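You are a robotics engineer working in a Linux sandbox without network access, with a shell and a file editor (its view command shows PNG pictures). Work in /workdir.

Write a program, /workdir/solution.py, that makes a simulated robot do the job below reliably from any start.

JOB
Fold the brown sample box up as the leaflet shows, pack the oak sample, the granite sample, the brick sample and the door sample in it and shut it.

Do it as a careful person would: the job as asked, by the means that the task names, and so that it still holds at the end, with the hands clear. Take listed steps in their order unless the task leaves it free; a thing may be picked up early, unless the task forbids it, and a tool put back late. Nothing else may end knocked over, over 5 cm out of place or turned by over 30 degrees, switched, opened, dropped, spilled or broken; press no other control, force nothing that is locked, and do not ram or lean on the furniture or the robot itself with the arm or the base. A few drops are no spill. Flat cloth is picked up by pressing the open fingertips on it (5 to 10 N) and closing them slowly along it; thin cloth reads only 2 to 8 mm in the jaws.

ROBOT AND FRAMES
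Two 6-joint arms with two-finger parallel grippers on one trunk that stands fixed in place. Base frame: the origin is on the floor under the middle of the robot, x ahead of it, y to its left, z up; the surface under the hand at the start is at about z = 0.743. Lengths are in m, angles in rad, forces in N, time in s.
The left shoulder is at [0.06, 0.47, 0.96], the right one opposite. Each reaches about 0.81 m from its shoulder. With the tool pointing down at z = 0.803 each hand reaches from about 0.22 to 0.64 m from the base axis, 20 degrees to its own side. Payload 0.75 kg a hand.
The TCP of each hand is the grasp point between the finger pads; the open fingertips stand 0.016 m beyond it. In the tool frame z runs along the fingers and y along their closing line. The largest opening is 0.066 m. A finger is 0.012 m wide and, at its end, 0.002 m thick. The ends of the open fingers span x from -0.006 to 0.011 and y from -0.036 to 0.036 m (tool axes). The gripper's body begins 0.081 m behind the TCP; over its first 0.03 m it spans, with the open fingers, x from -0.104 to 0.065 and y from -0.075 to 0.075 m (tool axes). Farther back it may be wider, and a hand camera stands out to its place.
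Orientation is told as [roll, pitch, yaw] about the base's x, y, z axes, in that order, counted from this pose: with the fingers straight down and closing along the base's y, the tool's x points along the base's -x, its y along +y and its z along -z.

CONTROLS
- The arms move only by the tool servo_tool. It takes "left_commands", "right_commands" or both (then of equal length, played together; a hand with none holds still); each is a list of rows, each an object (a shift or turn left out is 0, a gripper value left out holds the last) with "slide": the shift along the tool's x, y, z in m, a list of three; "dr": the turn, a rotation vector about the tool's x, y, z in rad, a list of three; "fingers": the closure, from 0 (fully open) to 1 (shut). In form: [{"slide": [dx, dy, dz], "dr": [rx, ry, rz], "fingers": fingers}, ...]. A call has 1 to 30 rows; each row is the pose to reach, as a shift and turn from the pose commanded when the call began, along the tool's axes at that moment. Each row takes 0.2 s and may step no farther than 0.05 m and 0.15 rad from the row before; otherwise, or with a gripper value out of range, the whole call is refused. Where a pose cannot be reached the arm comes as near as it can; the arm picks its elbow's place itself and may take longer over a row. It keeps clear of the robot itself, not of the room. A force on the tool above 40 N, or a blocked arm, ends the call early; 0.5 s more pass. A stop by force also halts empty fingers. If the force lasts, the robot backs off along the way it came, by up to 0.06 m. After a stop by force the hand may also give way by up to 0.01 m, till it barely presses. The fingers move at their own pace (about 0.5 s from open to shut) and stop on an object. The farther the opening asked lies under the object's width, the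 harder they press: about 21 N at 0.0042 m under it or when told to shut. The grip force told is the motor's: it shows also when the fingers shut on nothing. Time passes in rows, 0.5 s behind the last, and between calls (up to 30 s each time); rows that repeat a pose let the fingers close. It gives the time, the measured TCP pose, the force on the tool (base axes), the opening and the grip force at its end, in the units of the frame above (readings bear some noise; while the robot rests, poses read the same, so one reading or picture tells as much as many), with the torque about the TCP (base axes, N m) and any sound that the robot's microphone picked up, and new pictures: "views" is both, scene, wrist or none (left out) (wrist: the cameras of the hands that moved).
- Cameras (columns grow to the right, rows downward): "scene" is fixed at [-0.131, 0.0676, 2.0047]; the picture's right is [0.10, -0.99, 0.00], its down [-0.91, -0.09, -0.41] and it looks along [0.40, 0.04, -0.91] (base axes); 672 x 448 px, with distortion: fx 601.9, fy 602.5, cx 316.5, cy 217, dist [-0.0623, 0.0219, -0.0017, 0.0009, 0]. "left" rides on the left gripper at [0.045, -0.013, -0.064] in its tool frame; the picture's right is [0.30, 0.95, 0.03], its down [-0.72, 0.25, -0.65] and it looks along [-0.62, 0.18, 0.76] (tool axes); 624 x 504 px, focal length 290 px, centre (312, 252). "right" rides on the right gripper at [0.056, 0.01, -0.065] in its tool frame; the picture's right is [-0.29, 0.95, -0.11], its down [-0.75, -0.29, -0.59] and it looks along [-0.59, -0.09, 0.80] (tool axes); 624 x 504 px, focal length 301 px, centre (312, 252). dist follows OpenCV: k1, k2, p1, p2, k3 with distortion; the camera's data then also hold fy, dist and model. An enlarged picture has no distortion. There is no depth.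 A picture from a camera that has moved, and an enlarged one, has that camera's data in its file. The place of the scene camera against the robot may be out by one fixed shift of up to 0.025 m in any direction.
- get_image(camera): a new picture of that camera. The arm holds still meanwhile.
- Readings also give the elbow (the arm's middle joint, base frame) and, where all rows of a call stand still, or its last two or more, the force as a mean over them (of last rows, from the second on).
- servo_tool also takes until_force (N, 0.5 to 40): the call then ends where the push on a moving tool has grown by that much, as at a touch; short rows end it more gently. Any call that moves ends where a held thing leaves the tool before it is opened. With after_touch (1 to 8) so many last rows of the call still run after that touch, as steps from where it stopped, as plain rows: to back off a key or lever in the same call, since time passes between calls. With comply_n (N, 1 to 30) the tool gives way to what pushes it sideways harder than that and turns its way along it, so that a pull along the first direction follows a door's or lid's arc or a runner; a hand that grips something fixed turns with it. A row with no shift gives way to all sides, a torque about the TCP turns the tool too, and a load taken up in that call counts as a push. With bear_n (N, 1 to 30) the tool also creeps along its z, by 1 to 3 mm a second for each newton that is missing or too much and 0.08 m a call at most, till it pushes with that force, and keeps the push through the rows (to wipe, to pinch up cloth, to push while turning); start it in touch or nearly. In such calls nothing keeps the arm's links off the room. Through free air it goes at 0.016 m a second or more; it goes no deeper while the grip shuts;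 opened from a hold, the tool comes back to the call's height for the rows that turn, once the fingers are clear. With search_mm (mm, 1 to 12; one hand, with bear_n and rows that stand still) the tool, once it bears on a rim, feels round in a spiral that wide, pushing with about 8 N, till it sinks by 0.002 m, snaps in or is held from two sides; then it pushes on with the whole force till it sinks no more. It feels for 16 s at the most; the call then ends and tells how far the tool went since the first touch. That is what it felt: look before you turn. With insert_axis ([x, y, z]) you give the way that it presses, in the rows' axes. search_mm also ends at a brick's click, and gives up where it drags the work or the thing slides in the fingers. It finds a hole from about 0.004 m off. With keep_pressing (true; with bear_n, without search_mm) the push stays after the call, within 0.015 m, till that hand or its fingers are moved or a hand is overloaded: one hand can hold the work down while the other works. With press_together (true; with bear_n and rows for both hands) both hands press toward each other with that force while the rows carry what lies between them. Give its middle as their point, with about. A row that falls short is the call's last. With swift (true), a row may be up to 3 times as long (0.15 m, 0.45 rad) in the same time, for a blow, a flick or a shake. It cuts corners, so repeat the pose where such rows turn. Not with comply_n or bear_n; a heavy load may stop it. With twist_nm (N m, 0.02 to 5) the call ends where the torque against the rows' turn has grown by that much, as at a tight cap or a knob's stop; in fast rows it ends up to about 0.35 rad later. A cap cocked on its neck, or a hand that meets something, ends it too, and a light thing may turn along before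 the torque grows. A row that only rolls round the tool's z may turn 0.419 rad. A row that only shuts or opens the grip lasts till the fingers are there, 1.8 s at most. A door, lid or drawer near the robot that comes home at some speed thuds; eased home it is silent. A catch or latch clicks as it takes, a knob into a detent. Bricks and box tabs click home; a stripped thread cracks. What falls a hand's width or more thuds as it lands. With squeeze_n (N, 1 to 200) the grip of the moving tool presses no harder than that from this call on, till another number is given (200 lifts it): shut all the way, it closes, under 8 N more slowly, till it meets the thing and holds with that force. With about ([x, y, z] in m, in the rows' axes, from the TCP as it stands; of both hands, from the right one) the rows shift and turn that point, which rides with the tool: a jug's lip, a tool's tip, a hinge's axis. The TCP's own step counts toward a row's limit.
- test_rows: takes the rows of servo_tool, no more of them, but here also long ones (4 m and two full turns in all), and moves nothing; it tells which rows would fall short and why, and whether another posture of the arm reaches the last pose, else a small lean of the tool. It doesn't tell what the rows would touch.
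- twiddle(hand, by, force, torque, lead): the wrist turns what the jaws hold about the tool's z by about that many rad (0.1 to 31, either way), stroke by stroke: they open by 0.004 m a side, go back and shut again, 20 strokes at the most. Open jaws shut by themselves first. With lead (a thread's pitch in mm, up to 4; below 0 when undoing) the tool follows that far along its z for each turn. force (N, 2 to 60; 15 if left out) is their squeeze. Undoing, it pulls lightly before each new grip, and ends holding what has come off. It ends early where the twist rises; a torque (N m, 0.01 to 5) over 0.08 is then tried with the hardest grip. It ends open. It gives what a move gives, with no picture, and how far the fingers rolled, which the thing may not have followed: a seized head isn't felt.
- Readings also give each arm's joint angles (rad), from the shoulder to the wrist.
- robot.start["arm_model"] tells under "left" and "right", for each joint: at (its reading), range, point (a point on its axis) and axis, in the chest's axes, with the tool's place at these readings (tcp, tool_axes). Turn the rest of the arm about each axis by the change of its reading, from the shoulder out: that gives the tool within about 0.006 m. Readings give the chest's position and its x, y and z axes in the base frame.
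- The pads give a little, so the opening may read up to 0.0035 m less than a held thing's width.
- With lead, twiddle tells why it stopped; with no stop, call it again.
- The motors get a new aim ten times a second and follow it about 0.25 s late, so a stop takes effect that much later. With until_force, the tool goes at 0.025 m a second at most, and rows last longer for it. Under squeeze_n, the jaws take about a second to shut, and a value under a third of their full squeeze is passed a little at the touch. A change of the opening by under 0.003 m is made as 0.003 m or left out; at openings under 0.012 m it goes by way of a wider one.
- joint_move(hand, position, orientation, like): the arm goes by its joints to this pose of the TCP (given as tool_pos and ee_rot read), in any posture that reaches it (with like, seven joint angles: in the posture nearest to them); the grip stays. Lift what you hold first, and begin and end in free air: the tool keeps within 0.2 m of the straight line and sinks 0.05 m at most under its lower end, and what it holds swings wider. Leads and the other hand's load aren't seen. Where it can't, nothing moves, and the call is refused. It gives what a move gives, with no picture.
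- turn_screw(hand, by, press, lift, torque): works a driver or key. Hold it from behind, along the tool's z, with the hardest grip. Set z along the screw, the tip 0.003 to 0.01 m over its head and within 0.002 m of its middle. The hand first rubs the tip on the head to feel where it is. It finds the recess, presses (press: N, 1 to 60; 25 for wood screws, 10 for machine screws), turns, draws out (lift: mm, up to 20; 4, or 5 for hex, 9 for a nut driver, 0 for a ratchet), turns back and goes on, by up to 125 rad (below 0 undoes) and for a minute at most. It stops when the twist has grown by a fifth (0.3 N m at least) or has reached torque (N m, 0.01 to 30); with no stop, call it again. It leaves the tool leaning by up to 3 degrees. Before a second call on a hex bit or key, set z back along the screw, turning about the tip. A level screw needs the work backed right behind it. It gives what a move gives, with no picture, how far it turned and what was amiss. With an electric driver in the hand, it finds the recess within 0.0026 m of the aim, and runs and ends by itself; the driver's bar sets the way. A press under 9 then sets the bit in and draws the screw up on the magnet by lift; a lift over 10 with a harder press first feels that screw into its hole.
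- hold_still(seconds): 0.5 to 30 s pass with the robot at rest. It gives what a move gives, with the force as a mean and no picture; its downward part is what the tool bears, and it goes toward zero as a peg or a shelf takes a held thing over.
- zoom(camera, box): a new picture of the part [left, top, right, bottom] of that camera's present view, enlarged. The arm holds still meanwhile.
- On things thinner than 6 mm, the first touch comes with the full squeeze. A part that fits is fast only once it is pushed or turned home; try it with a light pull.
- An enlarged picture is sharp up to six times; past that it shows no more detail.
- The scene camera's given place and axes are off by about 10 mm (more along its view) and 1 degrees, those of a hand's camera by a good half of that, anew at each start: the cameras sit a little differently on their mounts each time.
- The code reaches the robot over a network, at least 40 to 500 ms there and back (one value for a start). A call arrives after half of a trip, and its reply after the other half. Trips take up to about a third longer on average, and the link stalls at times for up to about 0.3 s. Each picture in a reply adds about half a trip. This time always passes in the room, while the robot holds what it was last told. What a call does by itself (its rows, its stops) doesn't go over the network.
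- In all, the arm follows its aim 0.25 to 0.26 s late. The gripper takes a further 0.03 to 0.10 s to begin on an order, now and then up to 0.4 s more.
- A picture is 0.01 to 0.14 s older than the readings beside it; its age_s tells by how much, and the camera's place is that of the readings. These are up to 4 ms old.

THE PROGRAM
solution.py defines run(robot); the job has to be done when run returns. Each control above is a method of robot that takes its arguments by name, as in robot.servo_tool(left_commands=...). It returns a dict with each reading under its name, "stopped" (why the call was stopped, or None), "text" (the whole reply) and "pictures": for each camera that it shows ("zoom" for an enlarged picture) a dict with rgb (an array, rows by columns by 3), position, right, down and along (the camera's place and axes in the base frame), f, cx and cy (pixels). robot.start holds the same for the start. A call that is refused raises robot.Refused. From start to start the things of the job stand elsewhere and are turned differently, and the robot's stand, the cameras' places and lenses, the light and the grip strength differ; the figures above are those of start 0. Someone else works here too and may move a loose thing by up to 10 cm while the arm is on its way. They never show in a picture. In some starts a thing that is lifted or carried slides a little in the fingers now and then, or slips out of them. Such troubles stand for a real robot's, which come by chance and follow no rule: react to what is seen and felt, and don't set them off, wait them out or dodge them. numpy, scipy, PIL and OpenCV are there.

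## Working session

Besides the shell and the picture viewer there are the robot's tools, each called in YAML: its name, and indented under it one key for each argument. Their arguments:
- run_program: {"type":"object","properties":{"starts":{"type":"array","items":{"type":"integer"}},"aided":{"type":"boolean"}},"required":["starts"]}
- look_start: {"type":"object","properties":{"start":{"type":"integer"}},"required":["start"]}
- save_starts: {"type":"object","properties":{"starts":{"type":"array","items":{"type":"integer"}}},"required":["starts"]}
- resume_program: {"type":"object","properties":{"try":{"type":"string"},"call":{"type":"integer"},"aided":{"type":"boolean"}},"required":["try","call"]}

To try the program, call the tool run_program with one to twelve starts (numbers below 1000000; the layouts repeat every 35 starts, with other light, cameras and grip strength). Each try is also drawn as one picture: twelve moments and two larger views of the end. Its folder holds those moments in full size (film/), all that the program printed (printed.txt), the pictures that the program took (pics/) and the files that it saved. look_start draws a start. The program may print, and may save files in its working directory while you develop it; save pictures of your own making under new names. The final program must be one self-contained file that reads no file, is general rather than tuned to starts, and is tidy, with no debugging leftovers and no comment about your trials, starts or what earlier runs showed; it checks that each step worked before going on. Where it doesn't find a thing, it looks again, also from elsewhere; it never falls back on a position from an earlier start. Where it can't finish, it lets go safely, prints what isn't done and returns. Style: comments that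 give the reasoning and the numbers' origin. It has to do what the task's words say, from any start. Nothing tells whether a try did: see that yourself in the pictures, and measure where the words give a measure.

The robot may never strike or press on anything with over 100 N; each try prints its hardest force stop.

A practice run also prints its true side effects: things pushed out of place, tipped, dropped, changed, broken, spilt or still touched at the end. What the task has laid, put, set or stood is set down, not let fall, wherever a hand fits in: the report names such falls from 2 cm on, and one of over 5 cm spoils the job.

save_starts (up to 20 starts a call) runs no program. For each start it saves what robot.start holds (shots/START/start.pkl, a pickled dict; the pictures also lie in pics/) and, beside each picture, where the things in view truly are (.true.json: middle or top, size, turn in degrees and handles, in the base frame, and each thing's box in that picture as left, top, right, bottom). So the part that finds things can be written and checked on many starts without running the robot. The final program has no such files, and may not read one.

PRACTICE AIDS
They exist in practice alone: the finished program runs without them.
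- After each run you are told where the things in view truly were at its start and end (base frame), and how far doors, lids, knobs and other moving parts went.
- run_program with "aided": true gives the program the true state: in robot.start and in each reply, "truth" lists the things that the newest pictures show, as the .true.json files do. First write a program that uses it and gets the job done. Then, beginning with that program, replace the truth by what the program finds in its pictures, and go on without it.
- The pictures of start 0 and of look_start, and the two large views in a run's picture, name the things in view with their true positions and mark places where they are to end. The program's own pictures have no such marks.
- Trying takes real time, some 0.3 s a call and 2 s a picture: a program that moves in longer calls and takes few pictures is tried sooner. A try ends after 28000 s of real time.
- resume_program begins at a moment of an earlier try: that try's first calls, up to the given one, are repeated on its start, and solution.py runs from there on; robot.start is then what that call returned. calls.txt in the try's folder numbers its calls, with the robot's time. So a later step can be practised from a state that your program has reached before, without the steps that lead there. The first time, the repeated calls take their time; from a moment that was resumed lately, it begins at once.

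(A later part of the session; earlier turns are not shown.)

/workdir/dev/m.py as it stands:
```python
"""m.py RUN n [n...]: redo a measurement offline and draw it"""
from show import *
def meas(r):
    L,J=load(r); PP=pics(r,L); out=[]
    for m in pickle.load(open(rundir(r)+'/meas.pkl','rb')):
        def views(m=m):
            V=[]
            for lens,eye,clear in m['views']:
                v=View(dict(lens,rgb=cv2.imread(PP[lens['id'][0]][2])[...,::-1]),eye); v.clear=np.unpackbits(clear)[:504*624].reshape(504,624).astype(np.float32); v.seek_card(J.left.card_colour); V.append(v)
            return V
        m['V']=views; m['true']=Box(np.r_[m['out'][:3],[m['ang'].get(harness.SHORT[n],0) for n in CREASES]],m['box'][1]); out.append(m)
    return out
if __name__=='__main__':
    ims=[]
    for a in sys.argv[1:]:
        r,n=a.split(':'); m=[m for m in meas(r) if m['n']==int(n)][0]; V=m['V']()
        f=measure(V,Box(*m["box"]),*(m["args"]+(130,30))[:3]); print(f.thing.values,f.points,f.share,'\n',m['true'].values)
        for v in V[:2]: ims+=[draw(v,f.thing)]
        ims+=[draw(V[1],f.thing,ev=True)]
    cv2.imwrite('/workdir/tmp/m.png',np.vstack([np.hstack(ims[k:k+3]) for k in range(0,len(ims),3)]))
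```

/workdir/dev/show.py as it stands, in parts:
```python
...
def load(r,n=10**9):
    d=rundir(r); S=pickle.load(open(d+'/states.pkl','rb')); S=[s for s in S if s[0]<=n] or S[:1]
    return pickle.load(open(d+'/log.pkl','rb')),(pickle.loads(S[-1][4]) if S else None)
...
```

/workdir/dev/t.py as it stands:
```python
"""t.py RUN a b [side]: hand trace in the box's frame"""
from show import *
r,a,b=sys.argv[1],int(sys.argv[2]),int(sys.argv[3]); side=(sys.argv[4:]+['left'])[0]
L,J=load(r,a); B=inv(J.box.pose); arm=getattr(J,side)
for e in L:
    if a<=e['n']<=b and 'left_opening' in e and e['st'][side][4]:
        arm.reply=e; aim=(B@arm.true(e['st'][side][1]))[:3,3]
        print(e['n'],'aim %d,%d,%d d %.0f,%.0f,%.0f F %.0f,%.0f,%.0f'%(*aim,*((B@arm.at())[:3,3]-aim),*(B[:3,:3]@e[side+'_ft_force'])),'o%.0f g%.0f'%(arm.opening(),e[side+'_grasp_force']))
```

```bash
cd /workdir; cat src/p2_arm.py
```

```text
# -------------------------------------------------------------------------------------------------------- arms

# Link lengths and joint ranges as robot.start["arm_model"] tells them.  The joints are counted here as waist,
# shoulder, elbow, forearm roll, wrist pitch and wrist roll, all zero with the forearm and the hand level.
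SHOULDER = {"left": np.array([60, 469.8, 960]), "right": np.array([60, -470.2, 960])}
UPPER_ARM, FOREARM, HAND = np.array([59.55, 0, 300]), 300.0, 215.74
TIP_BEYOND_TCP, WIDEST = 16.0, 66.0
LOWEST = np.array([-3.054, -1.815, -1.536, -3.054, -1.832, -3.054])
HIGHEST = np.array([3.054, 1.221, 1.536, 3.054, 2.199, 3.054])
HAND_LEVEL = np.array([[0, 0, 1.0], [0, 1, 0], [-1, 0, 0]])
HAND_DOWN = np.diag([-1.0, 1, -1])
# The hand's outline in its own frame: the open fingers, their rail, what stands out to either side, the wrist.
HAND_OUTLINE = np.concatenate([grid([0], (-36, 36), [0]), grid((-24, 24), (-50, 50), [-60]),
                               grid((-22, 22), (-75, 75), (-88, -127)), grid([65], (-25, 25), (-78, -127)),
                               grid([-104], (-22, 22), (-115, -150)), grid((-35, 35), (-35, 35), (-170, -245))])
# The same as balls, for the gap between the two arms.
BALL = 33.0
HAND_BALLS = np.concatenate([grid([0], [0], range(-245, -30, 30)), grid([0], (-50, -25, 25, 50), [-105]),
                             grid((25, 45), [0], [-100]), grid((-30, -55, -85), [0], [-132])])
# How the soft joints follow, from commands compared with readings: their stiffness (N m/rad), their droop under
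# the arm's weight (rad/N m) and the lag that friction leaves (rad, the shoulder's growing with its load).
STIFFNESS = np.array([43, 265, 227, 78, 37, 10.4])
DROOP = np.array([0, 2.1, 2.5, 9, 3, 0]) / 1e3
FRICTION, FRICTION_BY_LOAD = np.array([2, 3.7, 7, 2.5, 3.7, 3]) / 1e3, np.array([0, 1.15, 0, 0, 0, 0]) / 1e3

# One point of a hand's way: its pose, its opening (None: as it is), how hard it is to press down and, if it has
# lifted a large part of the box there, the box's corners.
Way = namedtuple("Way", "pose width press box", defaults=(None, 0.0, None))


def chain(side, q):
    """The hand's pose, and a point on each joint's axis and that axis."""
    waist = rotation(Z * q[0])
    upper = waist @ rotation(Y * q[1])
    fore = upper @ rotation(Y * q[2]) @ rotation(X * q[3])
    hand = fore @ rotation(Y * q[4]) @ rotation(X * q[5])
    shoulder = SHOULDER[side]
    elbow = shoulder + upper @ UPPER_ARM
    wrist = elbow + FOREARM * fore[:, 0]
    return (pose(hand @ HAND_LEVEL, wrist + HAND * hand[:, 0]),
            np.array([shoulder, shoulder, elbow, wrist, wrist, wrist]),
            np.array([Z, waist[:, 1], waist[:, 1], fore[:, 0], fore[:, 1], hand[:, 0]]))


def posture(side, T):
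    """Joint angles for a pose or a stack of poses, elbow up.  Out of reach, the arm comes out stretched."""
    wrist = T[..., :3, 3] - HAND * T[..., :3, 2] - SHOULDER[side]
    upper, kink = norm(UPPER_ARM), np.arctan2(UPPER_ARM[0], UPPER_ARM[2])
    far = np.clip(norm(wrist, axis=-1), 50, upper + FOREARM - 1)
    waist = np.arctan2(wrist[..., 1], wrist[..., 0])
    shoulder = (np.arctan2(norm(wrist[..., :2], axis=-1), wrist[..., 2]) - kink
                - np.arccos((upper ** 2 + far ** 2 - FOREARM ** 2) / (2 * upper * far)))
    elbow = np.pi / 2 + kink - np.arccos((upper ** 2 + FOREARM ** 2 - far ** 2) / (2 * upper * FOREARM))
    fore = Rotation.from_euler("ZY", np.stack([waist, shoulder + elbow], -1).reshape(-1, 2)).inv().as_matrix()
    M = fore.reshape(waist.shape + (3, 3)) @ T[..., :3, :3] @ HAND_LEVEL.T
    return np.stack([waist, shoulder, elbow, np.arctan2(M[..., 1, 0], -M[..., 2, 0]),
                     np.arccos(np.clip(M[..., 0, 0], -1, 1)), np.arctan2(M[..., 0, 1], M[..., 0, 2])], -1)


def loads(side, q):
    """Joint torques (N m) from the arm's own weight, and from one newton along x, y and z at the fingertips."""
    T, points, axes = chain(side, q)

    def per_newton(at, last_joint):
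        return np.cross(axes, at - points) * (np.arange(6) <= last_joint)[:, None] / 1e3

    # Weights (N) and their places, estimated from the size of the links.
    weights = [(7.75, points[1] + 0.7 * (points[2] - points[1]), 1),
               (7.16, points[2] + 0.62 * (points[3] - points[2]), 2),
               (1.13, points[3] + 47 * T[:3, 2], 4), (8.34, points[3] + 110 * T[:3, 2] - 12 * T[:3, 0], 5)]
    return sum(w * per_newton(at, joint) @ -Z for w, at, joint in weights), per_newton(T[:3, 3], 5)


def camera_pose(picture):
    axes = np.column_stack([picture["right"], picture["down"], picture["along"]])
    return pose(Rotation.from_matrix(axes).as_matrix(), 1e3 * np.array(picture["position"]))


class Arm:
    """One arm, moved in true poses: what the readings miss and what the soft joints lose is made up for."""

    # The error of the readings is told by each joint's offset (rad) and bend under load (rad/N m), and by the
    # camera's shift and turn on its mount.  These are their likely sizes, from the robot's description.
    ERROR_SIZE = np.r_[[0.03, 0.03, 0.03, 0.08, 0.05, 0.05], [0.003] * 6, [5.0] * 3, [0.01] * 3]

    def __init__(self, robot, side):
        self.robot, self.side, self.reply = robot, side, robot.start
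        self.error = np.zeros(18)
        self.mount = inv(self.read()) @ camera_pose(robot.start["pictures"][side])
        self.clicks, self.squeeze = 0, 200
        self.card_colour = self.table_colour = None
        self.restart()

    def restart(self):
        """Go on from where the arm is.  Rows count from the commanded pose, which can only be estimated."""
        self.q = posture(self.side, self.read())
        # Which way each joint last went, and what the readings have shown to be wanting in angle and in force.
        self.drift, self.trim, self.surplus = np.zeros(6), np.zeros(6), np.zeros(3)
        self.command, self.command_known = self.order(), False

    def reading(self, name):
        return np.array(self.reply[f"{self.side}_{name}"])

    def read(self):
        axes = Rotation.from_euler("xyz", self.reading("ee_rot")).as_matrix() @ HAND_DOWN
        return pose(axes, 1e3 * self.reading("tool_pos")) @ shift(TIP_BEYOND_TCP * Z)

    def opening(self):
        return 1e3 * float(self.reading("opening"))

    def true(self, q):
        return chain(self.side, q + self.error[:6] + self.error[6:12] * loads(self.side, q)[0])[0]

    def joints(self, T):
        q = posture(self.side, T) - self.error[:6]
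        return np.clip(q - self.error[6:12] * loads(self.side, q)[0], LOWEST + 0.03, HIGHEST - 0.03)

    def at(self):
        return self.true(posture(self.side, self.read()))

    def aim(self):
        return self.true(self.q)

    def camera(self, q):
        return self.true(q) @ self.mount @ nudge(self.error[12:])

    def friction(self):
        return FRICTION + FRICTION_BY_LOAD * abs(loads(self.side, self.q)[0])

    def order(self, press=0.0):
        """The pose of the TCP to command so that the joints come to rest at self.q and the hand presses down."""
        weight, lever = loads(self.side, self.q)
        give = lever @ (self.surplus * min(press / 10, 1) - press * Z) / STIFFNESS
        q = self.q - DROOP * weight + self.friction() * self.drift + self.trim + give
        return chain(self.side, q)[0] @ shift(-TIP_BEYOND_TCP * Z)

    def follow(self, ways, pace=25.0, planted=False, holding=False, **options):
        """Move through the ways, pace mm a row at most.  A planted hand stands still on the table, where
        an allowance for friction would only add to its force."""
        rows, last, here = [], self.command, self.aim()
        for way in ways:
            for T in straight(here, way.pose, pace, 5.5):
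                q = self.joints(T)
                # Friction swings round within about 3 mrad; a trim holds only near where it was found.
                self.drift = np.zeros(6) if planted else np.clip(self.drift + (q - self.q) / 0.003, -1, 1)
                self.trim *= 0 if planted else np.exp(-abs(q - self.q) / 0.1)
                self.q = q
                rows += [(C, way.width) for C in straight(last, self.order(way.press), pace + 4, 8)]
                last = rows[-1][0]
            here = way.pose
        self.play(rows, holding, **options)

    def play(self, rows, holding=False, **options):
        while rows:
            batch, back = [], inv(self.command)
            for C, width in rows[:30]:
                D = back @ C
                batch.append({"slide": (D[:3, 3] / 1e3).tolist(),
                              "dr": Rotation.from_matrix(D[:3, :3]).as_rotvec().tolist()})
                if width is not None:
                    batch[-1]["fingers"] = float(np.clip(1 - width / WIDEST, 0, 1))
            self.reply = self.robot.servo_tool(**{self.side + "_commands": batch}, squeeze_n=self.squeeze,
                                               **options)
            self.clicks += "".join(re.findall(r"heard:.*", self.reply["text"])).count("click")
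            stopped = self.reply["stopped"] or "short by" in self.reply["text"] and "a pose was out of reach"
            if not stopped:
                self.command, rows = rows[len(batch) - 1][0], rows[30:]
                continue
            planned = self.q, self.drift, self.trim, self.surplus
            self.restart()
            if holding or "held thing left" not in stopped:
                raise Setback(stopped)
            # Card that slides out of the fingers is part of several folds: go on from that row.
            self.q, self.drift, self.trim, self.surplus = planned
            rows = rows[min(int(re.search(r"row (\d+)", stopped)[1]), len(rows) - 1):]
            rows[:1] = [(C, rows[0][1]) for C in straight(self.command, rows[0][0], 30, 8)]

    def move(self, T, width=None, press=0.0, **options):
        self.follow([Way(T, width, press)], **options)

    def bear(self, ways, least, most, per_call=2, **options):
        """Follow the ways in short calls, and keep the pressing force within bounds.  Left alone it is up to
        10 N off; sideways, up to 5 N of the reading is the joints' friction."""
        for k in range(0, len(ways), per_call):
            self.follow(ways[k:k + per_call], **options)
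            force = self.reading("ft_force")
            excess = force - np.clip(force, (-5, -5, least), (5, 5, most))
            self.surplus = np.clip(self.surplus + (0.5, 0.5, 0.8) * excess, -14, 14)

    def keep_height(self, ways, press):
        """Follow the ways in short calls, pressing as hard as it takes to keep the fingertips down on them."""
        for k in range(0, len(ways), 4):
            self.follow([way._replace(press=press) for way in ways[k:k + 4]])
            press = np.clip(press + 1.2 * (self.at() - self.aim())[2, 3], 0, 25)  # The arm gives 1 mm to 1.2 N.

    def rise(self, by, **options):
        self.move(raised(self.aim(), by), **options)

    def let_go(self, width, back):
        """Open the fingers and draw them back along themselves."""
        self.follow([Way(self.aim(), width)] * 3 + [Way(self.aim() @ shift(-back * Z))], pace=12)

    def fingers(self, width):
        self.play([(self.command, width)] * 3)

    def settle(self, within=1.5, holding=False):
        """Take out what friction has left between the aim and the readings."""
        for _ in range(7):
            if norm(self.at()[:3, 3] - self.aim()[:3, 3]) < within:
                break
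            lead = self.friction() * self.drift + self.trim + self.q - posture(self.side, self.read())
            self.drift = np.clip(lead / self.friction(), -1, 1)
            self.trim = np.clip(lead - self.friction() * self.drift, -0.02, 0.02)
            self.play([(self.order(), None)] * 2, holding)

    def travel(self, T, height, width=None, holding=False):
        """Go up till the whole hand is above this height, across, and down to T."""
        A, B = (raised(P, max(0, height - moved(P, HAND_OUTLINE)[:, 2].min())) for P in (self.aim(), T))
        if not self.command_known:
            # A move by the joints names its pose outright, so the commanded pose is known from then on.
            self.move(A)
            self.reply = self.robot.joint_move(
                hand=self.side, position=(self.command[:3, 3] / 1e3).tolist(),
                orientation=Rotation.from_matrix(self.command[:3, :3] @ HAND_DOWN).as_euler("xyz").tolist())
            self.command_known = True
        # The hand turns as evenly moving joints would turn it, which keeps the wrist within its ranges.
        qa, qb = self.joints(A), self.joints(B)
        n = int(max(abs(qb - qa).sum() / 0.2, norm(B[:3, 3] - A[:3, 3]) / 24)) + 2
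        across = [pose(self.true(q)[:3, :3], p)
                  for q, p in zip(np.linspace(qa, qb, n), np.linspace(A[:3, 3], B[:3, 3], n))]
        self.surplus = np.zeros(3)
        # After a fast move the arm needs two more rows to catch up.
        self.follow([Way(A)] + [Way(P, width) for P in across[1:] + [T] * 3], holding=holding)
```

```bash
cd /workdir; ls runs/078_start42/film; ls runs/078_start42/pics | awk -F_ '$1>=855 && $1<=920' | tr '\n' ' '; echo; sed -n '858,912p' runs/078_start42/calls.txt | cut -c1-60 | tr '\n' ';' | cut -c1-1500; cat dev/show.py; cat mont.py
```

```text
00_0s.png
01_62s.png
02_149s.png
03_237s.png
04_491s.png
05_772s.png
06_1058s.png
07_1467s.png
08_2026s.png
09_2368s.png
10_2768s.png
11_3158s.png
863_left.json 863_left.png 865_left.json 865_left.png 870_right.json 870_right.png 885_left.json 885_left.png 896_left.json 896_left.png 898_left.json 898_left.png 903_right.json 903_right.png 916_left.json 916_left.png 
858 2208.1 s get_image;859 2212.9 s servo_tool;860 2213.0 s get_image;861 2233.2 s servo_tool;862 2233.3 s get_image;863 2234.9 s servo_tool;864 2236.5 s servo_tool;865 2238.0 s servo_tool;866 2240.4 s servo_tool;867 2243.3 s servo_tool;868 2246.8 s servo_tool;869 2246.9 s get_image;870 2251.7 s servo_tool;871 2251.9 s get_image;872 2256.7 s servo_tool;873 2256.8 s get_image;874 2276.4 s servo_tool;875 2276.6 s get_image;876 2277.9 s servo_tool;877 2278.8 s servo_tool;878 2279.6 s joint_move;879 2286.4 s servo_tool;880 2289.4 s servo_tool;881 2290.9 s servo_tool;882 2292.5 s servo_tool;883 2293.4 s servo_tool;884 2294.2 s servo_tool;885 2295.0 s servo_tool;886 2297.5 s servo_tool;887 2300.2 s servo_tool;888 2302.8 s servo_tool;889 2305.4 s servo_tool;890 2308.3 s servo_tool;891 2311.0 s servo_tool;892 2313.7 s servo_tool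;893 2316.4 s servo_tool;894 2319.5 s servo_tool;895 2322.3 s servo_tool;896 2323.1 s servo_tool;897 2325.6 s servo_tool;898 2328.4 s servo_tool;899 2335.1 s servo_tool;900 2338.2 s servo_tool;901 2340.0 s servo_tool;902 2341.8 s servo_tool;903 2343.7 s servo_tool;904 2354.3 s hold_still;905 2357.0 s servo_tool;906 2362.2 s servo_tool;907 2362.3 s get_image;908 2367.9 s servo_tool;909 2368.0 s get_image;910 2374.8 s servo_tool;911 2374.9 s get_image;912 2384.1 s servo_tool;
import sys; sys.path[:0]=['/workdir/dev','/workdir']
from sol import *; import pickle, json, glob, time
from mont import mont
np.set_printoptions(precision=1,suppress=True,linewidth=220)
def draw(view,*things,ev=False):
    im=np.clip(view.rgb[...,::-1]*1.3,0,255).astype(np.uint8).copy()
    if ev: im=np.dstack([(127+127*view.evidence).astype(np.uint8)]*3)
    im[view.clear==0]=im[view.clear==0]//2+np.uint8([40,0,40])
    for t,col in zip(things,[(0,255,0),(0,0,255),(255,255,0),(0,255,255)]*9):
        for u in view.pixels(moved(t.pose,Outline(view,t,4).points(t))):
            if abs(u).max()<5000: cv2.circle(im,(int(round(u[0]*8)),int(round(u[1]*8))),10,col,-1,cv2.LINE_AA,3)
    return im
def shot(i):
    T={}
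    for c in ('left','right','scene'):
        for o in json.load(open(f'/workdir/shots/{i}/pics/000_{c}.true.json'))['things']: T[o['name']]=o
    b=T['brown sample box']
    return pickle.load(open(f'/workdir/shots/{i}/start.pkl','rb')),Box(np.r_[np.array(b['centre'][:2])*1e3,b['yaw'],np.zeros(15)],b['foot_top_z'][0]*1e3),T
def samples_of(T,z): return [Sample([*np.array(o['centre'][:2])*1e3,o['yaw'],*np.array(o['size'])*1e3],z) for n,o in T.items() if n.endswith('sample') and 'goal' not in n]
import harness
def rundir(r): return sorted(glob.glob('/workdir/runs/%s'%r) or glob.glob('/workdir/runs/%s*'%r))[0]
def load(r,n=10**9):
    d=rundir(r); S=pickle.load(open(d+'/states.pkl','rb')); S=[s for s in S if s[0]<=n] or S[:1]
    return pickle.load(open(d+'/log.pkl','rb')),(pickle.loads(S[-1][4]) if S else None)
def pics(r,L):
    """log number -> (camera, picture)"""
    d=rundir(r); J={}
    for f in sorted(glob.glob(d+'/pics/*.png')):
        if '/000_' not in f: J.setdefault(f.split('_')[-1][:-4],[]).append(f)
    out={}
    for c,fs in J.items():
        fs.sort(key=lambda f:int(f.split('/')[-1].split('_')[0])); es=[e for e in L if c in e['pictures']]
        for e,f in zip(es[::-1],fs[::-1]) if len(fs)>=len(es) else zip(es,fs): out[e['n']]=(c,e['pictures'][c],f)
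    return out
def view_at(L,J,PP,n):
    c,p,f=PP[n]; p=dict(p,rgb=cv2.imread(f)[...,::-1]); a=getattr(J,c); a.reply=[e for e in L if e['n']<=n and 'left_opening' in e][-1]; return hand_view(a,p)
import sys, cv2, numpy as np
def mont(files,out,cols=2,w=None):
    ims=[cv2.imread(f) if isinstance(f,str) else f for f in files]
    W=w or max(i.shape[1] for i in ims)
    ims=[cv2.resize(i,(W,int(i.shape[0]*W/i.shape[1])),interpolation=cv2.INTER_AREA) for i in ims]
    H=max(i.shape[0] for i in ims)
    o=[]
    for i,f in zip(ims,files):
        c=np.zeros((H,W,3),np.uint8); c[:i.shape[0]]=i
        if isinstance(f,str): cv2.putText(c,f.split('/')[-1][:-4],(3,14),0,0.5,(0,255,255),1)
        o.append(c)
    while len(o)%cols: o.append(np.zeros((H,W,3),np.uint8))
    cv2.imwrite(out,np.vstack([np.hstack(o[k:k+cols]) for k in range(0,len(o),cols)]))
if __name__=='__main__':
    mont(sys.argv[4:],sys.argv[1],int(sys.argv[2]),int(sys.argv[3]))
```

```bash
cd /workdir; cat > dev/d.py <<'E'
from show import *
for r,a,b in (('078_start42',845,915),('078_start49',880,946),('078_start43',880,946)):
    L=pickle.load(open(f'/workdir/runs/{r}/log.pkl','rb'))
    for e in L:
        if a<=e['n']<=b and e.get('truth'):
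            ang={''.join(w[0] for w in o['name'].split()[3:]):o['now'] for o in e['truth'] if 'now' in o}
            print(e['n'],{k:round(ang[k]) for k in ('bw','l','lf','llw','rlw') if k in ang},end='; ')
    print()
E
./py dev/d.py; ./py dev/t.py 078_start42 874 905
```

```text
845 {'bw': 36, 'l': -1, 'lf': 63, 'llw': 98, 'rlw': 100}; 846 {'bw': 36, 'l': -1, 'lf': 63, 'llw': 98, 'rlw': 100}; 847 {'bw': 36}; 848 {'bw': 36}; 849 {'bw': 36}; 850 {'bw': 36}; 851 {'bw': 36}; 852 {'bw': 36}; 853 {'bw': 36}; 854 {'bw': 36}; 855 {'bw': 36}; 856 {'bw': 36}; 857 {'bw': 36}; 858 {'bw': 36}; 859 {'bw': 36, 'l': -1, 'lf': 63, 'llw': 98, 'rlw': 100}; 860 {'bw': 36, 'l': -1, 'lf': 63, 'llw': 98, 'rlw': 100}; 861 {'bw': 36}; 862 {'bw': 36}; 863 {'bw': 36}; 864 {'bw': 36}; 865 {'bw': 35}; 866 {'bw': 35}; 867 {'bw': 35}; 868 {'bw': 35, 'llw': 98}; 869 {'bw': 35, 'llw': 98}; 870 {'bw': 35, 'l': -1, 'lf': 63, 'llw': 98, 'rlw': 100}; 871 {'bw': 35, 'l': -1, 'lf': 63, 'llw': 98, 'rlw': 100}; 872 {'bw': 29, 'l': -2, 'lf': 63, 'llw': 98, 'rlw': 100}; 873 {'bw': 29, 'l': -2, 'lf': 63, 'llw': 98, 'rlw': 100}; 874 {'bw': 29, 'l': -2, 'lf': 63, 'llw': 98, 'rlw': 100}; 875 {'bw': 29, 'l': -2, 'lf': 63, 'llw': 98, 'rlw': 100}; 876 {'bw': 29, 'l': -2, 'lf': 63, 'llw': 98, 'rlw': 100}; 877 {'bw': 29, 'l': -2, 'lf': 63, 'llw': 98, 'rlw': 100}; 878 {'bw': 29, 'l': -2, 'lf': 63, 'llw': 98, 'rlw': 100}; 879 {'bw': 29, 'l': -2, 'lf': 63, 'llw': 98, 'rlw': 100}; 880 {'l': -2, 'lf': 63, 'llw': 98, 'rlw': 100}; 881 {'l': -2, 'lf': 63, 'rlw': 100}; 882 {'l': -2, 'lf': 63, 'rlw': 100}; 883 {'l': -2, 'lf': 63, 'rlw': 100}; 884 {'l': -2, 'lf': 63, 'rlw': 100}; 885 {'l': -2, 'lf': 63, 'rlw': 100}; 886 {'l': -2, 'lf': 111, 'llw': 98, 'rlw': 100}; 887 {'l': 5, 'lf': 122, 'llw': 98, 'rlw': 100}; 888 {'l': 7, 'lf':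 119, 'llw': 98, 'rlw': 100}; 889 {'bw': 30}; 890 {'bw': 30}; 891 {'bw': 30}; 892 {'bw': 30}; 893 {'bw': 30}; 894 {'bw': 30}; 895 {'bw': 30}; 896 {'bw': 30}; 897 {'bw': 30}; 898 {'bw': 30}; 899 {'bw': 30}; 900 {'bw': 30}; 901 {'bw': 30}; 902 {'bw': 30}; 903 {'bw': 30}; 904 {'bw': 30}; 905 {'bw': 30}; 906 {'bw': 30, 'l': -1, 'lf': 70, 'rlw': 100}; 907 {'bw': 30, 'l': -1, 'lf': 70, 'rlw': 100}; 908 {'bw': 30, 'llw': 98}; 909 {'bw': 30, 'llw': 98}; 910 {'bw': 28, 'l': -2, 'lf': 69, 'llw': 98, 'rlw': 100}; 911 {'bw': 28, 'l': -2, 'lf': 69, 'llw': 98, 'rlw': 100}; 912 {'bw': 28, 'l': -2, 'lf': 67, 'llw': 98, 'rlw': 100}; 913 {'bw': 28, 'l': -2, 'lf': 67, 'llw': 98, 'rlw': 100}; 914 {'bw': 28, 'l': -2, 'lf': 67, 'llw': 98, 'rlw': 100}; 915 {'bw': 28, 'l': -2, 'rlw': 100}; 
880 {'bw': 34}; 881 {'bw': 34}; 882 {'bw': 34}; 883 {'bw': 34}; 884 {'bw': 34}; 885 {'bw': 34}; 886 {'bw': 34}; 887 {'bw': 34}; 888 {'bw': 34}; 889 {'bw': 34}; 890 {'bw': 34}; 891 {'bw': 34}; 892 {'bw': 34, 'l': -2, 'lf': 63, 'llw': 103, 'rlw': 102}; 893 {'bw': 34, 'l': -2, 'lf': 63, 'llw': 103, 'rlw': 102}; 894 {'bw': 34}; 895 {'bw': 34}; 896 {'bw': 34}; 897 {'bw': 34}; 898 {'bw': 35}; 899 {'bw': 35}; 900 {'bw': 35}; 901 {'bw': 35}; 902 {'bw': 35}; 903 {'bw': 35, 'l': -2, 'lf': 63, 'llw': 103, 'rlw': 102}; 904 {'bw': 35, 'l': -2, 'lf': 63, 'llw': 103, 'rlw': 102}; 905 {'bw': 31, 'l': -2, 'lf': 63, 'llw': 103, 'rlw': 102}; 906 {'bw': 31, 'l': -2, 'lf': 63, 'llw': 103, 'rlw': 102}; 907 {'bw': 31, 'l': -2, 'lf': 63, 'llw': 103, 'rlw': 102}; 908 {'bw': 31, 'l': -2, 'lf': 63, 'llw': 103, 'rlw': 102}; 909 {'bw': 31, 'l': -2, 'lf': 63, 'llw': 103, 'rlw': 102}; 910 {'bw': 31, 'l': -2, 'lf': 63, 'llw': 103, 'rlw': 102}; 911 {'bw': 31, 'l': -2, 'lf': 63, 'llw': 103, 'rlw': 102}; 912 {'bw': 31, 'l': -2, 'lf': 63, 'llw':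 103, 'rlw': 102}; 913 {'bw': 31, 'l': -2, 'lf': 63, 'llw': 103, 'rlw': 102}; 914 {'l': -2, 'lf': 63, 'llw': 103, 'rlw': 102}; 915 {'l': -2, 'lf': 63, 'llw': 103, 'rlw': 102}; 916 {'l': -2, 'lf': 63, 'llw': 103, 'rlw': 102}; 917 {'l': -2, 'lf': 63, 'llw': 103, 'rlw': 102}; 918 {'l': -2, 'lf': 63, 'llw': 103, 'rlw': 102}; 919 {'l': -2, 'lf': 96, 'llw': 103, 'rlw': 102}; 920 {'l': 5, 'lf': 99, 'llw': 103, 'rlw': 102}; 921 {'l': 28, 'lf': 118, 'llw': 103, 'rlw': 102}; 922 {'l': 58, 'lf': 88, 'llw': 103, 'rlw': 102}; 923 {'l': 55, 'lf': 94, 'llw': 103, 'rlw': 102}; 924 {'rlw': 102}; 925 {'rlw': 102}; 926 {'bw': 39}; 927 {'bw': 39}; 928 {'bw': 39}; 929 {'bw': 39}; 930 {'bw': 39}; 931 {'bw': 39}; 932 {'bw': 39}; 933 {'bw': 39}; 934 {'bw': 39}; 935 {'bw': 39}; 936 {'bw': 39}; 937 {'bw': 39}; 938 {'bw': 39}; 939 {'lf': 67, 'llw': 103}; 940 {'lf': 67, 'llw': 103}; 941 {'bw': 39, 'l': 25, 'lf': 67, 'llw': 103, 'rlw': 102}; 942 {'bw': 39, 'l': 25, 'lf': 67, 'llw': 103, 'rlw': 102}; 943 {'bw': 15, 'l': 23, 'lf': 103, 'llw': 103, 'rlw': 102}; 944 {'bw': 15, 'l': 23, 'lf': 103, 'llw': 103, 'rlw': 102}; 945 {'bw': 15, 'l': 24, 'lf': 67, 'llw': 103, 'rlw': 102}; 946 {'bw': 14, 'l': 20, 'lf': 67, 'llw': 103, 'rlw': 102}; 
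880 {'bw': 34}; 881 {'bw': 34}; 882 {'bw': 34}; 883 {'bw': 34}; 884 {'bw': 34}; 885 {'bw': 34}; 886 {'bw': 34, 'l': -1, 'rlw': 96}; 887 {'bw': 34, 'l': -1, 'rlw': 96}; 888 {'bw': 34, 'l': -1, 'rlw': 96}; 889 {'bw': 34, 'llw': 91}; 890 {'bw': 34, 'llw': 91}; 891 {'bw': 34}; 892 {'bw': 34}; 893 {'bw': 34}; 894 {'bw': 34}; 895 {'bw': 34}; 896 {'bw': 35}; 897 {'bw': 35}; 898 {'bw': 35}; 899 {'bw': 35}; 900 {'bw': 35, 'llw': 91}; 901 {'bw': 35, 'llw': 91}; 902 {'bw': 35, 'l': -1, 'lf': 63, 'rlw': 96}; 903 {'bw': 35, 'l': -1, 'lf': 63, 'rlw': 96}; 904 {'bw': 32, 'l': -2, 'lf': 63, 'llw': 91, 'rlw': 96}; 905 {'bw': 32, 'l': -2, 'lf': 63, 'llw': 91, 'rlw': 96}; 906 {'bw': 32, 'l': -2, 'lf': 63, 'llw': 91, 'rlw': 96}; 907 {'bw': 32, 'l': -2, 'lf': 63, 'llw': 91, 'rlw': 96}; 908 {'bw': 32, 'l': -2, 'lf': 63, 'llw': 91, 'rlw': 96}; 909 {'bw': 32, 'l': -2, 'lf': 63, 'llw': 91, 'rlw': 96}; 910 {'bw': 32, 'l': -2, 'lf': 63, 'llw': 91, 'rlw': 96}; 911 {'bw': 32, 'l': -2, 'lf': 63, 'llw': 91, 'rlw': 96}; 912 {'bw': 32, 'l': -2, 'lf': 63, 'llw': 91, 'rlw': 96}; 913 {'l': -2, 'lf': 63, 'llw': 91, 'rlw': 96}; 914 {'l': -2, 'lf': 63, 'llw': 91, 'rlw': 96}; 915 {'l': -2, 'lf': 63, 'llw': 91, 'rlw': 96}; 916 {'l': -2, 'lf': 63, 'llw': 91, 'rlw': 96}; 917 {'l': -2, 'lf': 63, 'llw': 91, 'rlw': 96}; 918 {'l': -2, 'lf': 63, 'llw': 91, 'rlw': 96}; 919 {'bw': 32, 'l': -2, 'lf': 63, 'llw': 91, 'rlw': 96}; 920 {'l': 2, 'lf': 63, 'llw': 91, 'rlw': 96}; 921 {'l': 6, 'lf': 63, 'llw': 91, 'rlw': 96}; 922 {'l': 29, 'lf': 63, 'llw': 91, 'rlw': 96}; 923 {'l': 47, 'lf': 63, 'llw': 91, 'rlw': 96}; 924 {'l': 59, 'lf': 63, 'llw': 91, 'rlw': 96}; 925 {'l': 60, 'lf': 63, 'llw': 91, 'rlw': 96}; 926 {'l': 62, 'lf': 77, 'llw': 91, 'rlw': 96}; 927 {'l': 69, 'lf': 93, 'llw': 91, 'rlw': 96}; 928 {'l': 78, 'lf': 97, 'llw':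 91, 'rlw': 96}; 929 {'l': 80, 'lf': 97, 'llw': 91, 'rlw': 96}; 930 {'l': 82, 'lf': 93, 'llw': 91, 'rlw': 96}; 931 {'l': 82, 'lf': 93, 'rlw': 96}; 932 {'l': 82, 'lf': 93, 'rlw': 96}; 933 {'l': 82, 'lf': 93, 'rlw': 96}; 934 {'l': 87, 'lf': 92, 'rlw': 96}; 935 {'l': 92, 'lf': 88, 'rlw': 96}; 936 {'l': 93, 'lf': 88, 'rlw': 96}; 937 {'l': 92, 'lf': 88, 'rlw': 96}; 938 {'l': 94, 'lf': 86, 'rlw': 96}; 939 {'bw': 88, 'l': 94, 'lf': 86, 'rlw': 96}; 940 {'bw': 88, 'l': 94, 'lf': 86, 'rlw': 96}; 941 {'bw': 88, 'l': 94, 'lf': 86, 'llw': 91}; 942 {'bw': 88, 'l': 94, 'lf': 86, 'llw': 91}; 943 {'bw': 88, 'l': 94, 'lf': 86, 'llw': 91, 'rlw': 96}; 944 {'bw': 88, 'l': 94, 'lf': 86, 'llw': 91, 'rlw': 96}; 945 {'bw': 88, 'l': 94, 'lf': 86, 'llw': 91, 'rlw': 96}; 
874 aim 48,242,170 d 2,1,0 F 1,-0,1 o66 g0
876 aim 48,242,170 d 2,1,0 F 0,-0,2 o66 g0
886 aim 48,223,98 d 2,9,0 F 1,4,4 o66 g0
887 aim 48,139,165 d 2,4,2 F -3,4,2 o66 g0
888 aim 48,60,175 d 2,2,1 F -3,4,1 o66 g0
889 aim 48,-7,158 d 0,-0,-2 F -4,4,0 o66 g0
890 aim 48,-48,140 d 0,-0,-0 F 4,-6,-0 o66 g0
891 aim 48,-69,130 d 1,-0,-1 F 5,-5,-1 o66 g0
892 aim 48,-54,119 d -1,3,-3 F -2,2,0 o60 g0
893 aim 48,-47,109 d -0,0,0 F -4,5,1 o51 g0
894 aim 48,-42,102 d 0,1,1 F -4,6,-0 o39 g0
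895 aim 48,-48,77 d 0,0,0 F -4,6,2 o39 g0
896 aim 48,-48,74 d 1,1,-0 F -5,7,1 o39 g0
897 aim 48,-56,73 d 1,-1,-3 F 5,-6,-1 o45 g0
901 aim 48,-62,68 d 0,1,-5 F 5,-6,-1 o51 g0
902 aim 48,-67,60 d -1,2,-7 F -2,2,1 o57 g0
903 aim 48,-70,50 d -3,4,-11 F -2,3,1 o60 g0
905 aim 48,-70,110 d 0,-0,-0 F 0,-1,-3 o60 g0
```

```bash
cd /workdir; awk '$1>=690 && $1<=790' runs/078_start39/log.txt | cut -c1-170; ./py dev/t.py 078_start39 735 770; echo;  awk '$1>=60 && $1<=125' runs/078_start40/log.txt | cut -c1-170; awk '$1>=330 && $1<=400' runs/078_start40/log.txt | cut -c1-170
```

```text
711 1696s   look 497 125 3.0 (d-4,-14,-0 t34) lf=19/19 n302 0.96 F32
711 1696s   bend tuck 108.3
711 1696s    choose [497. 125.   3.] 0 1 lee 11
730 1754s   look 498 127 3.4 (d-3,-15,0 t35) lf=64/64 n293 0.94 F8
730 1754s  set_tray_down 
730 1754s   swing_tray 0
730 1754s    choose [498. 127.   3.] -16 1 lee 11
747 1812s   look 494 125 4.0 (d-4,-3,-0 t0) b=1 fw=90/90 bw=34/35 lf=62/63 rs=88/89 rfe=85/90 n709 0.78 F10
747 1812s  place_tray 
747 1812s   bring_tray 
747 1812s    choose [485. 220.   8.] 0 1 lee 15
747 1812s    slide_to [485. 220.   8.]
753 1838s     SETBACK in slide_to the fingers have not got hold of the card
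753 1838s  let_go 
763 1864s  look 494 125 3.8 (d-4,-3,-0 t0) n786 0.81 F13
763 1864s  place_tray 
763 1864s   bring_tray 
763 1864s    choose [485. 220.   8.] 0 1 lee 15
763 1864s    slide_to [485. 220.   8.]
769 1885s     SETBACK in slide_to the fingers have not got hold of the card
769 1885s  let_go 
779 1912s  look 494 124 3.8 (d-4,-4,-0 t0) n717 0.79 F13
779 1912s  place_tray 
779 1912s   bring_tray 
779 1912s    choose [485. 220.   8.] 0 1 lee 15
779 1912s    slide_to [485. 220.   8.]
785 1933s     SETBACK in slide_to the fingers have not got hold of the card
785 1933s  let_go 
735 aim 0,-40,107 d -0,0,-1 F -4,3,1 o50 g0
736 aim 0,-40,107 d 1,-1,-0 F -2,2,1 o8 g25
737 aim 0,-78,26 d -2,-1,-1 F -5,7,1 o8 g26
738 aim -16,-78,84 d -0,0,-1 F 6,-8,-2 o44 g0
739 aim -48,49,217 d 13,-56,-8 F 5,-8,0 o66 g0
740 aim -48,49,217 d -1,0,-1 F 5,-6,1 o66 g0
742 aim 42,136,198 d 0,2,3 F 1,1,2 o66 g0
744 aim -20,163,345 d 0,-0,-0 F 4,-1,0 o66 g0
746 aim -80,46,352 d -0,-0,-1 F 1,-1,-1 o66 g0
748 aim -8,-74,86 d -29,47,176 F -5,4,-2 o66 g0
749 aim -8,-74,86 d -2,2,-18 F 7,-6,-2 o66 g0
751 aim -8,-74,86 d -2,2,-18 F 2,-2,-2 o46 g0
752 aim 1,-84,87 d -3,2,-18 F 4,-4,-3 o46 g0
753 aim 1,-84,87 d -2,1,-13 F -2,2,-2 o0 g20
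754 aim -3,-78,131 d -1,-2,-1 F 3,-4,-2 o30 g0
755 aim -75,-31,202 d 29,-20,-1 F 8,-10,1 o66 g0
756 aim -75,-31,202 d -0,0,-1 F 6,-7,0 o66 g0
758 aim 19,56,179 d 1,1,-1 F 2,-0,2 o66 g0
760 aim -25,81,325 d -1,-1,0 F -0,0,-3 o66 g0
762 aim -83,-12,330 d -1,-1,-1 F 7,-7,4 o66 g0
764 aim -8,-74,86 d -30,24,157 F 1,-2,1 o66 g0
765 aim -8,-74,86 d 1,-1,-1 F -4,6,0 o66 g0
767 aim -8,-74,86 d 0,-1,-1 F -3,4,0 o46 g0
768 aim 0,-84,87 d -1,0,-8 F 2,-2,-0 o46 g0
769 aim 0,-84,87 d -2,2,-17 F -1,1,-2 o0 g20
770 aim -4,-79,131 d -1,-1,1 F 7,-6,0 o30 g0

68 172s  clear_workplace 
68 172s   find_samples 
79 207s    sample [350.7  20.    5.3  63.8  40.   20.4] 168 0.99 True brick d[ 4. -2.] -1 size[62. 40. 20.]
79 207s    sample [486.   -0.4  48.3  69.   49.9  20.5] 94 0.84 True grani d[ 5. -4.] -2 size[70. 49. 19.]
79 207s    sample [423.2 176.1  49.7  66.3  45.2  20.4] 78 0.97 True door  d[ 5. -2.] -0 size[67. 46. 18.]
79 207s    sample [224.  111.5 145.   71.   45.8  20.5] 65 1.00 True oak s d[-0.  1.] -1 size[68. 44. 23.]
79 207s    sample [ 571.4 -257.6   91.4   69.1   46.    20.5] 26 0.32 False -
79 207s    sample [ 608.3 -260.4   25.4   76.1   44.7   20.5] 21 0.28 False -
79 207s    sample [606.9 301.8  93.8  67.5  44.9  20.5] 9 0.75 False -
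80 212s   lay_elsewhere [423. 176.  50.] 
80 212s    take left [423. 176.  50.] [3. 0. 7.]
87 224s    carry left [588. 263. 747.]
98 241s  fold_flap far side 84.5 88 152
98 241s   pry_up far side
98 241s    choose [278. 369.  14.] 0 1 lee 12
336 742s    look 367 291 16.6 (d5,-7,-0 t0) rfe=-6/-7 n186 0.97 F6
336 742s    choose [367. 291.  17.] 0 1 lee 15
362 814s   look 372 294 15.4 (d5,-6,-1 t0) rfe=83/83 n184 0.97 F8
362 814s  fold_ear near front ear 77 85
362 814s   turn_ear near front ear 141.7
362 814s    choose [372. 294.  15.] 0 1 lee 5
385 882s   look 371 296 16.5 (d5,-5,-0 t0) rfe=86/82 lfe=84/84 n342 0.94 F5
385 882s  raise_front 
385 882s   tip_forward 
385 882s    choose [380. 300.  16.] 0 1 lee -12
385 882s    SETBACK in tip_forward there is no room for this step
385 882s  let_go 
389 895s  look 370 296 16.4 (d4,-5,-1 t0) n209 0.97 F5
389 895s  raise_front 
389 895s   tip_forward 
389 895s    choose [380. 300.  16.] 0 1 lee -12
389 895s    SETBACK in tip_forward there is no room for this step
389 895s  let_go 
394 909s  look 371 296 16.4 (d5,-5,-1 t0) n217 0.98 F7
394 909s  raise_front 
394 909s   tip_forward 
394 909s    choose [380. 300.  16.] 0 1 lee -12
394 909s    SETBACK in tip_forward there is no room for this step
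394 909s  let_go 
398 921s  look 371 296 16.4 (d5,-5,-1 t0) n218 0.98 F6
398 921s  raise_front 
398 921s   tip_forward 
398 921s    choose [380. 300.  16.] 0 1 lee -12
398 921s    SETBACK in tip_forward there is no room for this step
398 921s  let_go 
```

```bash
cd /workdir; cat src/p5_finding.py
```

```text
def hand_view(arm, picture):
    """The view of a hand camera, with its own fingers and the robot's platform left out."""
    q = posture(arm.side, camera_pose(picture) @ inv(arm.mount))
    view = View(picture, arm.camera(q))
    for side in (-1, 1):
        view.hide(moved(arm.true(q), (FINGER + arm.opening() / 2 * Y) * (1, side, 1)))
    view.hide_platform()
    return view


# A hand camera's view of the flat blank: the joint readings, the camera's pose in the blank's frame as the
# picture alone tells it, and the matrix that weighs an error of that pose.
Sighting = namedtuple("Sighting", "arm q view eye weight")


def sighting_of(blank, arm, view):
    """Readings may be 6 degrees off, which is some 50 mm on the table, so the blank is first searched for."""
    view.seek_card(view.colours_round(blank)[0])
    near = search([view], search([view], blank, 80, 12, 8, 3), 12, 4, 3, 1)
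    fit = refine([view], near, 0 * near.values, (30, 0.1), reaches=(24, 16, 12, 8, 5, 3))
    if fit.points < 60 or fit.share < 0.7:
        return None
    # However well the picture fits, the arm's model is good to about 0.5 mm and 0.002 rad only.
    doubt = inv(fit.information[-6:, -6:]) + np.diag(np.repeat((0.5, 0.002), 3)) ** 2
    q = posture(arm.side, camera_pose(view.lens) @ inv(arm.mount))
    return Sighting(arm, q, view, inv(fit.thing.pose) @ fit.eyes[0], np.linalg.cholesky(inv(doubt)).T)


def calibrate(arms, sightings, touches, blank):
    """Set the arms' errors so that all sightings agree on one place of the blank, and return it at that place.
    Those that do not agree are struck out.  Touches are joint readings of the first arm with its fingertips on
    the blank."""
    def misfit(x):
        for arm, error in zip(arms, x[4:].reshape(len(arms), -1)):
            arm.error = error
        off = [inv(lying(x[:3], x[3]) @ s.eye) @ s.arm.camera(s.q) for s in sightings]
        seen = [s.weight @ np.r_[E[:3, 3], cv2.Rodrigues(E[:3, :3])[0][:, 0]] for s, E in zip(sightings, off)]
        felt = [(arms[0].true(q)[2, 3] - x[3] - CARD) / 0.3 for q in touches]
        return np.concatenate(seen + [felt, x[4:] / size[4:]])

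    size = np.r_[20, 20, 2, 20, np.tile(Arm.ERROR_SIZE, len(arms))]
    x = np.concatenate([blank.values[:3], [blank.z]] + [arm.error for arm in arms])
    x = least_squares(misfit, x, x_scale=size, loss="soft_l1", f_scale=3, ftol=1e-3, max_nfev=40).x
    off = abs(misfit(x))[:6 * len(sightings)]
    if off.max() > 9:  # Good sightings of a blank that lies still agree to some 5 times their doubt.
        del sightings[off.argmax() // 6]
        return calibrate(arms, sightings, touches, blank)
    return Box(np.r_[x[:3], blank.values[3:]], x[3])


def contrast(view, part):
    """The length of a panel's outline that shows as a change of shade, less some for that which does not."""
    outline = Outline(view, part, 3)
    sides = [moved(part.pose, outline.points(part) + d * outline.outward) for d in (-1.5, 1.5)]
    change = norm(np.log(view.value(view.rgb, sides[0]) / view.value(view.rgb, sides[1])), axis=1)
    return 3 * (np.minimum(change / 0.25, 1) - 0.45) @ view.value(view.clear, sides[1])


def measure(views, box, unsure, reach, swing):
    """Fit the box to the views.  One unsure crease may be at any angle; several are near their given ones."""
    def agreement(other, name):
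        return (match(views, other, other.values[None, :3], 2.5)[0]
                + sum(contrast(view, other.part(name)) for view in views))

    def fitted(other, reaches):
        # Any folded crease may have given a little, but a new angle is taken only if it shows to 1 degree.
        fit = refine(views, other, np.r_[5, 5, 2, 6 * (abs(other.values[3:]) > 3)], (1, 0.003), reaches)
        unclear = np.diag(inv(fit.information))[3:len(other.values)] > 1
        fit.thing.values[3:][unclear] = other.values[3:][unclear]
        return fit

    box = search(views, box, reach, swing, 7 + reach / 40, 2 + swing / 30)
    for near in (len(unsure) > 1, True):
        box = fitted(search(views, box, 15, 4, 2.5, 0.8), (20, 10, 4)).thing
        for name in unsure:
            least = -12 if name.endswith("ear") else 0
            angles = np.maximum(box[name] + np.arange(-8, 8.1), least) if near else np.arange(least, 130, 3)
            box = max((box.folded({name: angle}) for angle in angles), key=lambda other: agreement(other, name))
    return fitted(box, (4, 3))


def in_place(view, box):
    """The share of the box's outline in sight that is within 7 mm of where it should be."""
    outline = Outline(view, box, 4)
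    inside, outside = (view.value(view.evidence, moved(box.pose, outline.points(box) + d * outline.outward))
                       for d in (-7, 7))
    return (np.sum((inside > 0) & (outside < 0)) + 5) / (np.count_nonzero(inside * outside) + 5)


def find_leaflet(views, colours, blank):
    """The leaflet is where its white margins, its four dark brown drawings and the table before it agree best
    with the pictures.  Its points are given as (up the sheet, to the left)."""
    white = np.r_[grid([7], range(-195, 196, 30)), grid(range(30, 291, 37), (-199, 199)),
                  grid((20, 50, 85, 182), (-180, -60, 92))]
    brown = np.concatenate([at + grid((-12, 12), (-20, 20)) for at in ((58, 148), (52, 24), (50, -124), (215, 148))])
    sheet = np.r_[white, brown] @ [unit(np.array([LEAFLET_BACK, 0, LEAFLET_UP])), Y]
    points = np.r_[sheet, grid([-9], range(-195, 196, 30), [0])]
    pattern = np.where(np.arange(len(points)) < len(white), 1.0, -1.0)
    # Paper is redder than the table and bluer than the card: 1.5 and 3 times as bright as the card in these.
    whiteness = [np.clip(np.log((view.rgb / card / (1, 1, 1.8)).min(-1)) / 0.3, -1, 1) * view.clear
                 for view, (card, _) in zip(views, colours)]

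    def agreement(places):
        at = moved(lying(places, blank.z), points)
        return sum(view.value(image, at) @ (pattern - pattern.mean()) for view, image in zip(views, whiteness))

    places = grid(range(380, 850, 15), range(-100, 600, 15), range(-45, 46, 5))
    for step in (6, 2, 0):
        score = np.concatenate([agreement(part) for part in np.array_split(places, 10)])
        places = places[score.argmax()] + step * grid(range(-3, 4), range(-3, 4), np.arange(-3, 4) / 3)
    return Leaflet(places[0], blank.z), score.max() / len(points)


def fit_sample(views, at, z, size):
    """Fit a sample of about this size that lies within about 15 mm of a point."""
    tries = [search(views, Sample([*at, yaw, *size], z), 16, 0, 4, 1) for yaw in range(0, 180, 15)]
    best = max(tries, key=lambda sample: match(views, sample, sample.values[None, :3], 4)[0])
    return refine(views, best, (8, 8, 8, 6, 4, 0.3), (1.5, 0.002), reaches=(10, 6, 4))


def is_sample(fit):
    """The samples' sizes differ by up to a fifth from the usual ones, their thickness by up to a third."""
    unusual = abs(np.sort(fit.thing.values[3:])[::-1] / Sample.USUAL - 1)
    return fit.points >= 25 and fit.share > 0.55 and all(unusual < (0.22, 0.22, 0.33))


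def samples_in(views, z, xs, ys, sizes):
    """The samples that the views show within the grid xs by ys, the clearest first.  They are fitted wherever
    something of a sample's size has bare ground round it."""
    spots = grid(xs, ys, [z + 10])[:, None]
    inside, ring = (np.array([(*polar(radius, a), 0) for a in range(0, 360, 30)]) for radius in (15, 58))
    score, seen = 0, 0.5
    for view in views:
        score += np.minimum(view.value(view.evidence, spots + inside).mean(1),
                            0.3 - view.value(view.evidence, spots + ring).mean(1))
        seen += view.value(view.clear, spots + inside).mean(1)
    score, found = score / seen, []
    for _ in range(8):
        if score.max() < 0.45:
            break
        at = spots[score.argmax(), 0, :2]
        score[norm(spots[:, 0, :2] - at, axis=1) < 45] = 0
        fit = max((fit_sample(views, at, z, size) for size in sizes), key=lambda fit: fit.share)
        if is_sample(fit) and all(norm(fit.thing.values[:2] - other.values[:2]) > 35 for other in found):
            found.append(fit.thing)
    return found


def find_in_tray(views, box, sample):
    """The sample at the place in the tray where the rim of its top shows best, and the share of the rim that shows.
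    Colour is no guide in the tray's deep shadows, but across a rim the light changes by 30 % or more."""
    rim = np.r_[grid((-1, 1), np.linspace(-0.8, 0.8, 5), [0]), grid(np.linspace(-0.85, 0.85, 7), (-1, 1), [0])]
    places = grid(range(-72, 73, 4), range(-52, 53, 4), range(0, 180, 9))
    for margin, keep in ((4, 60), (2.5, 10), (1.5, 1)):
        T = box.pose @ lying(places, CARD + sample.values[5])
        inside, outside = (moved(T, rim * sample.values[3:] / 2 + d * np.trunc(rim)) for d in (-margin, margin))
        share = 0
        for view in views:
            change = norm(np.log(view.value(view.rgb, inside) / view.value(view.rgb, outside)), axis=-1)
            share += (np.clip(change / 0.2 - 0.6, 0, 1) * view.value(view.clear, inside)).mean(1) / len(views)
        best = places[np.argsort(-share)[:keep]]
        places = (best[:, None] + margin / 2.5 * grid((-1, 0, 1), (-1, 0, 1), (-2, 0, 2))).reshape(-1, 3)
    at = moved(box.pose, (*best[0, :2], CARD))
    return Sample(np.r_[at[:2], box.values[2] + best[0, 2], sample.values[3:]], at[2]), share.max()
```

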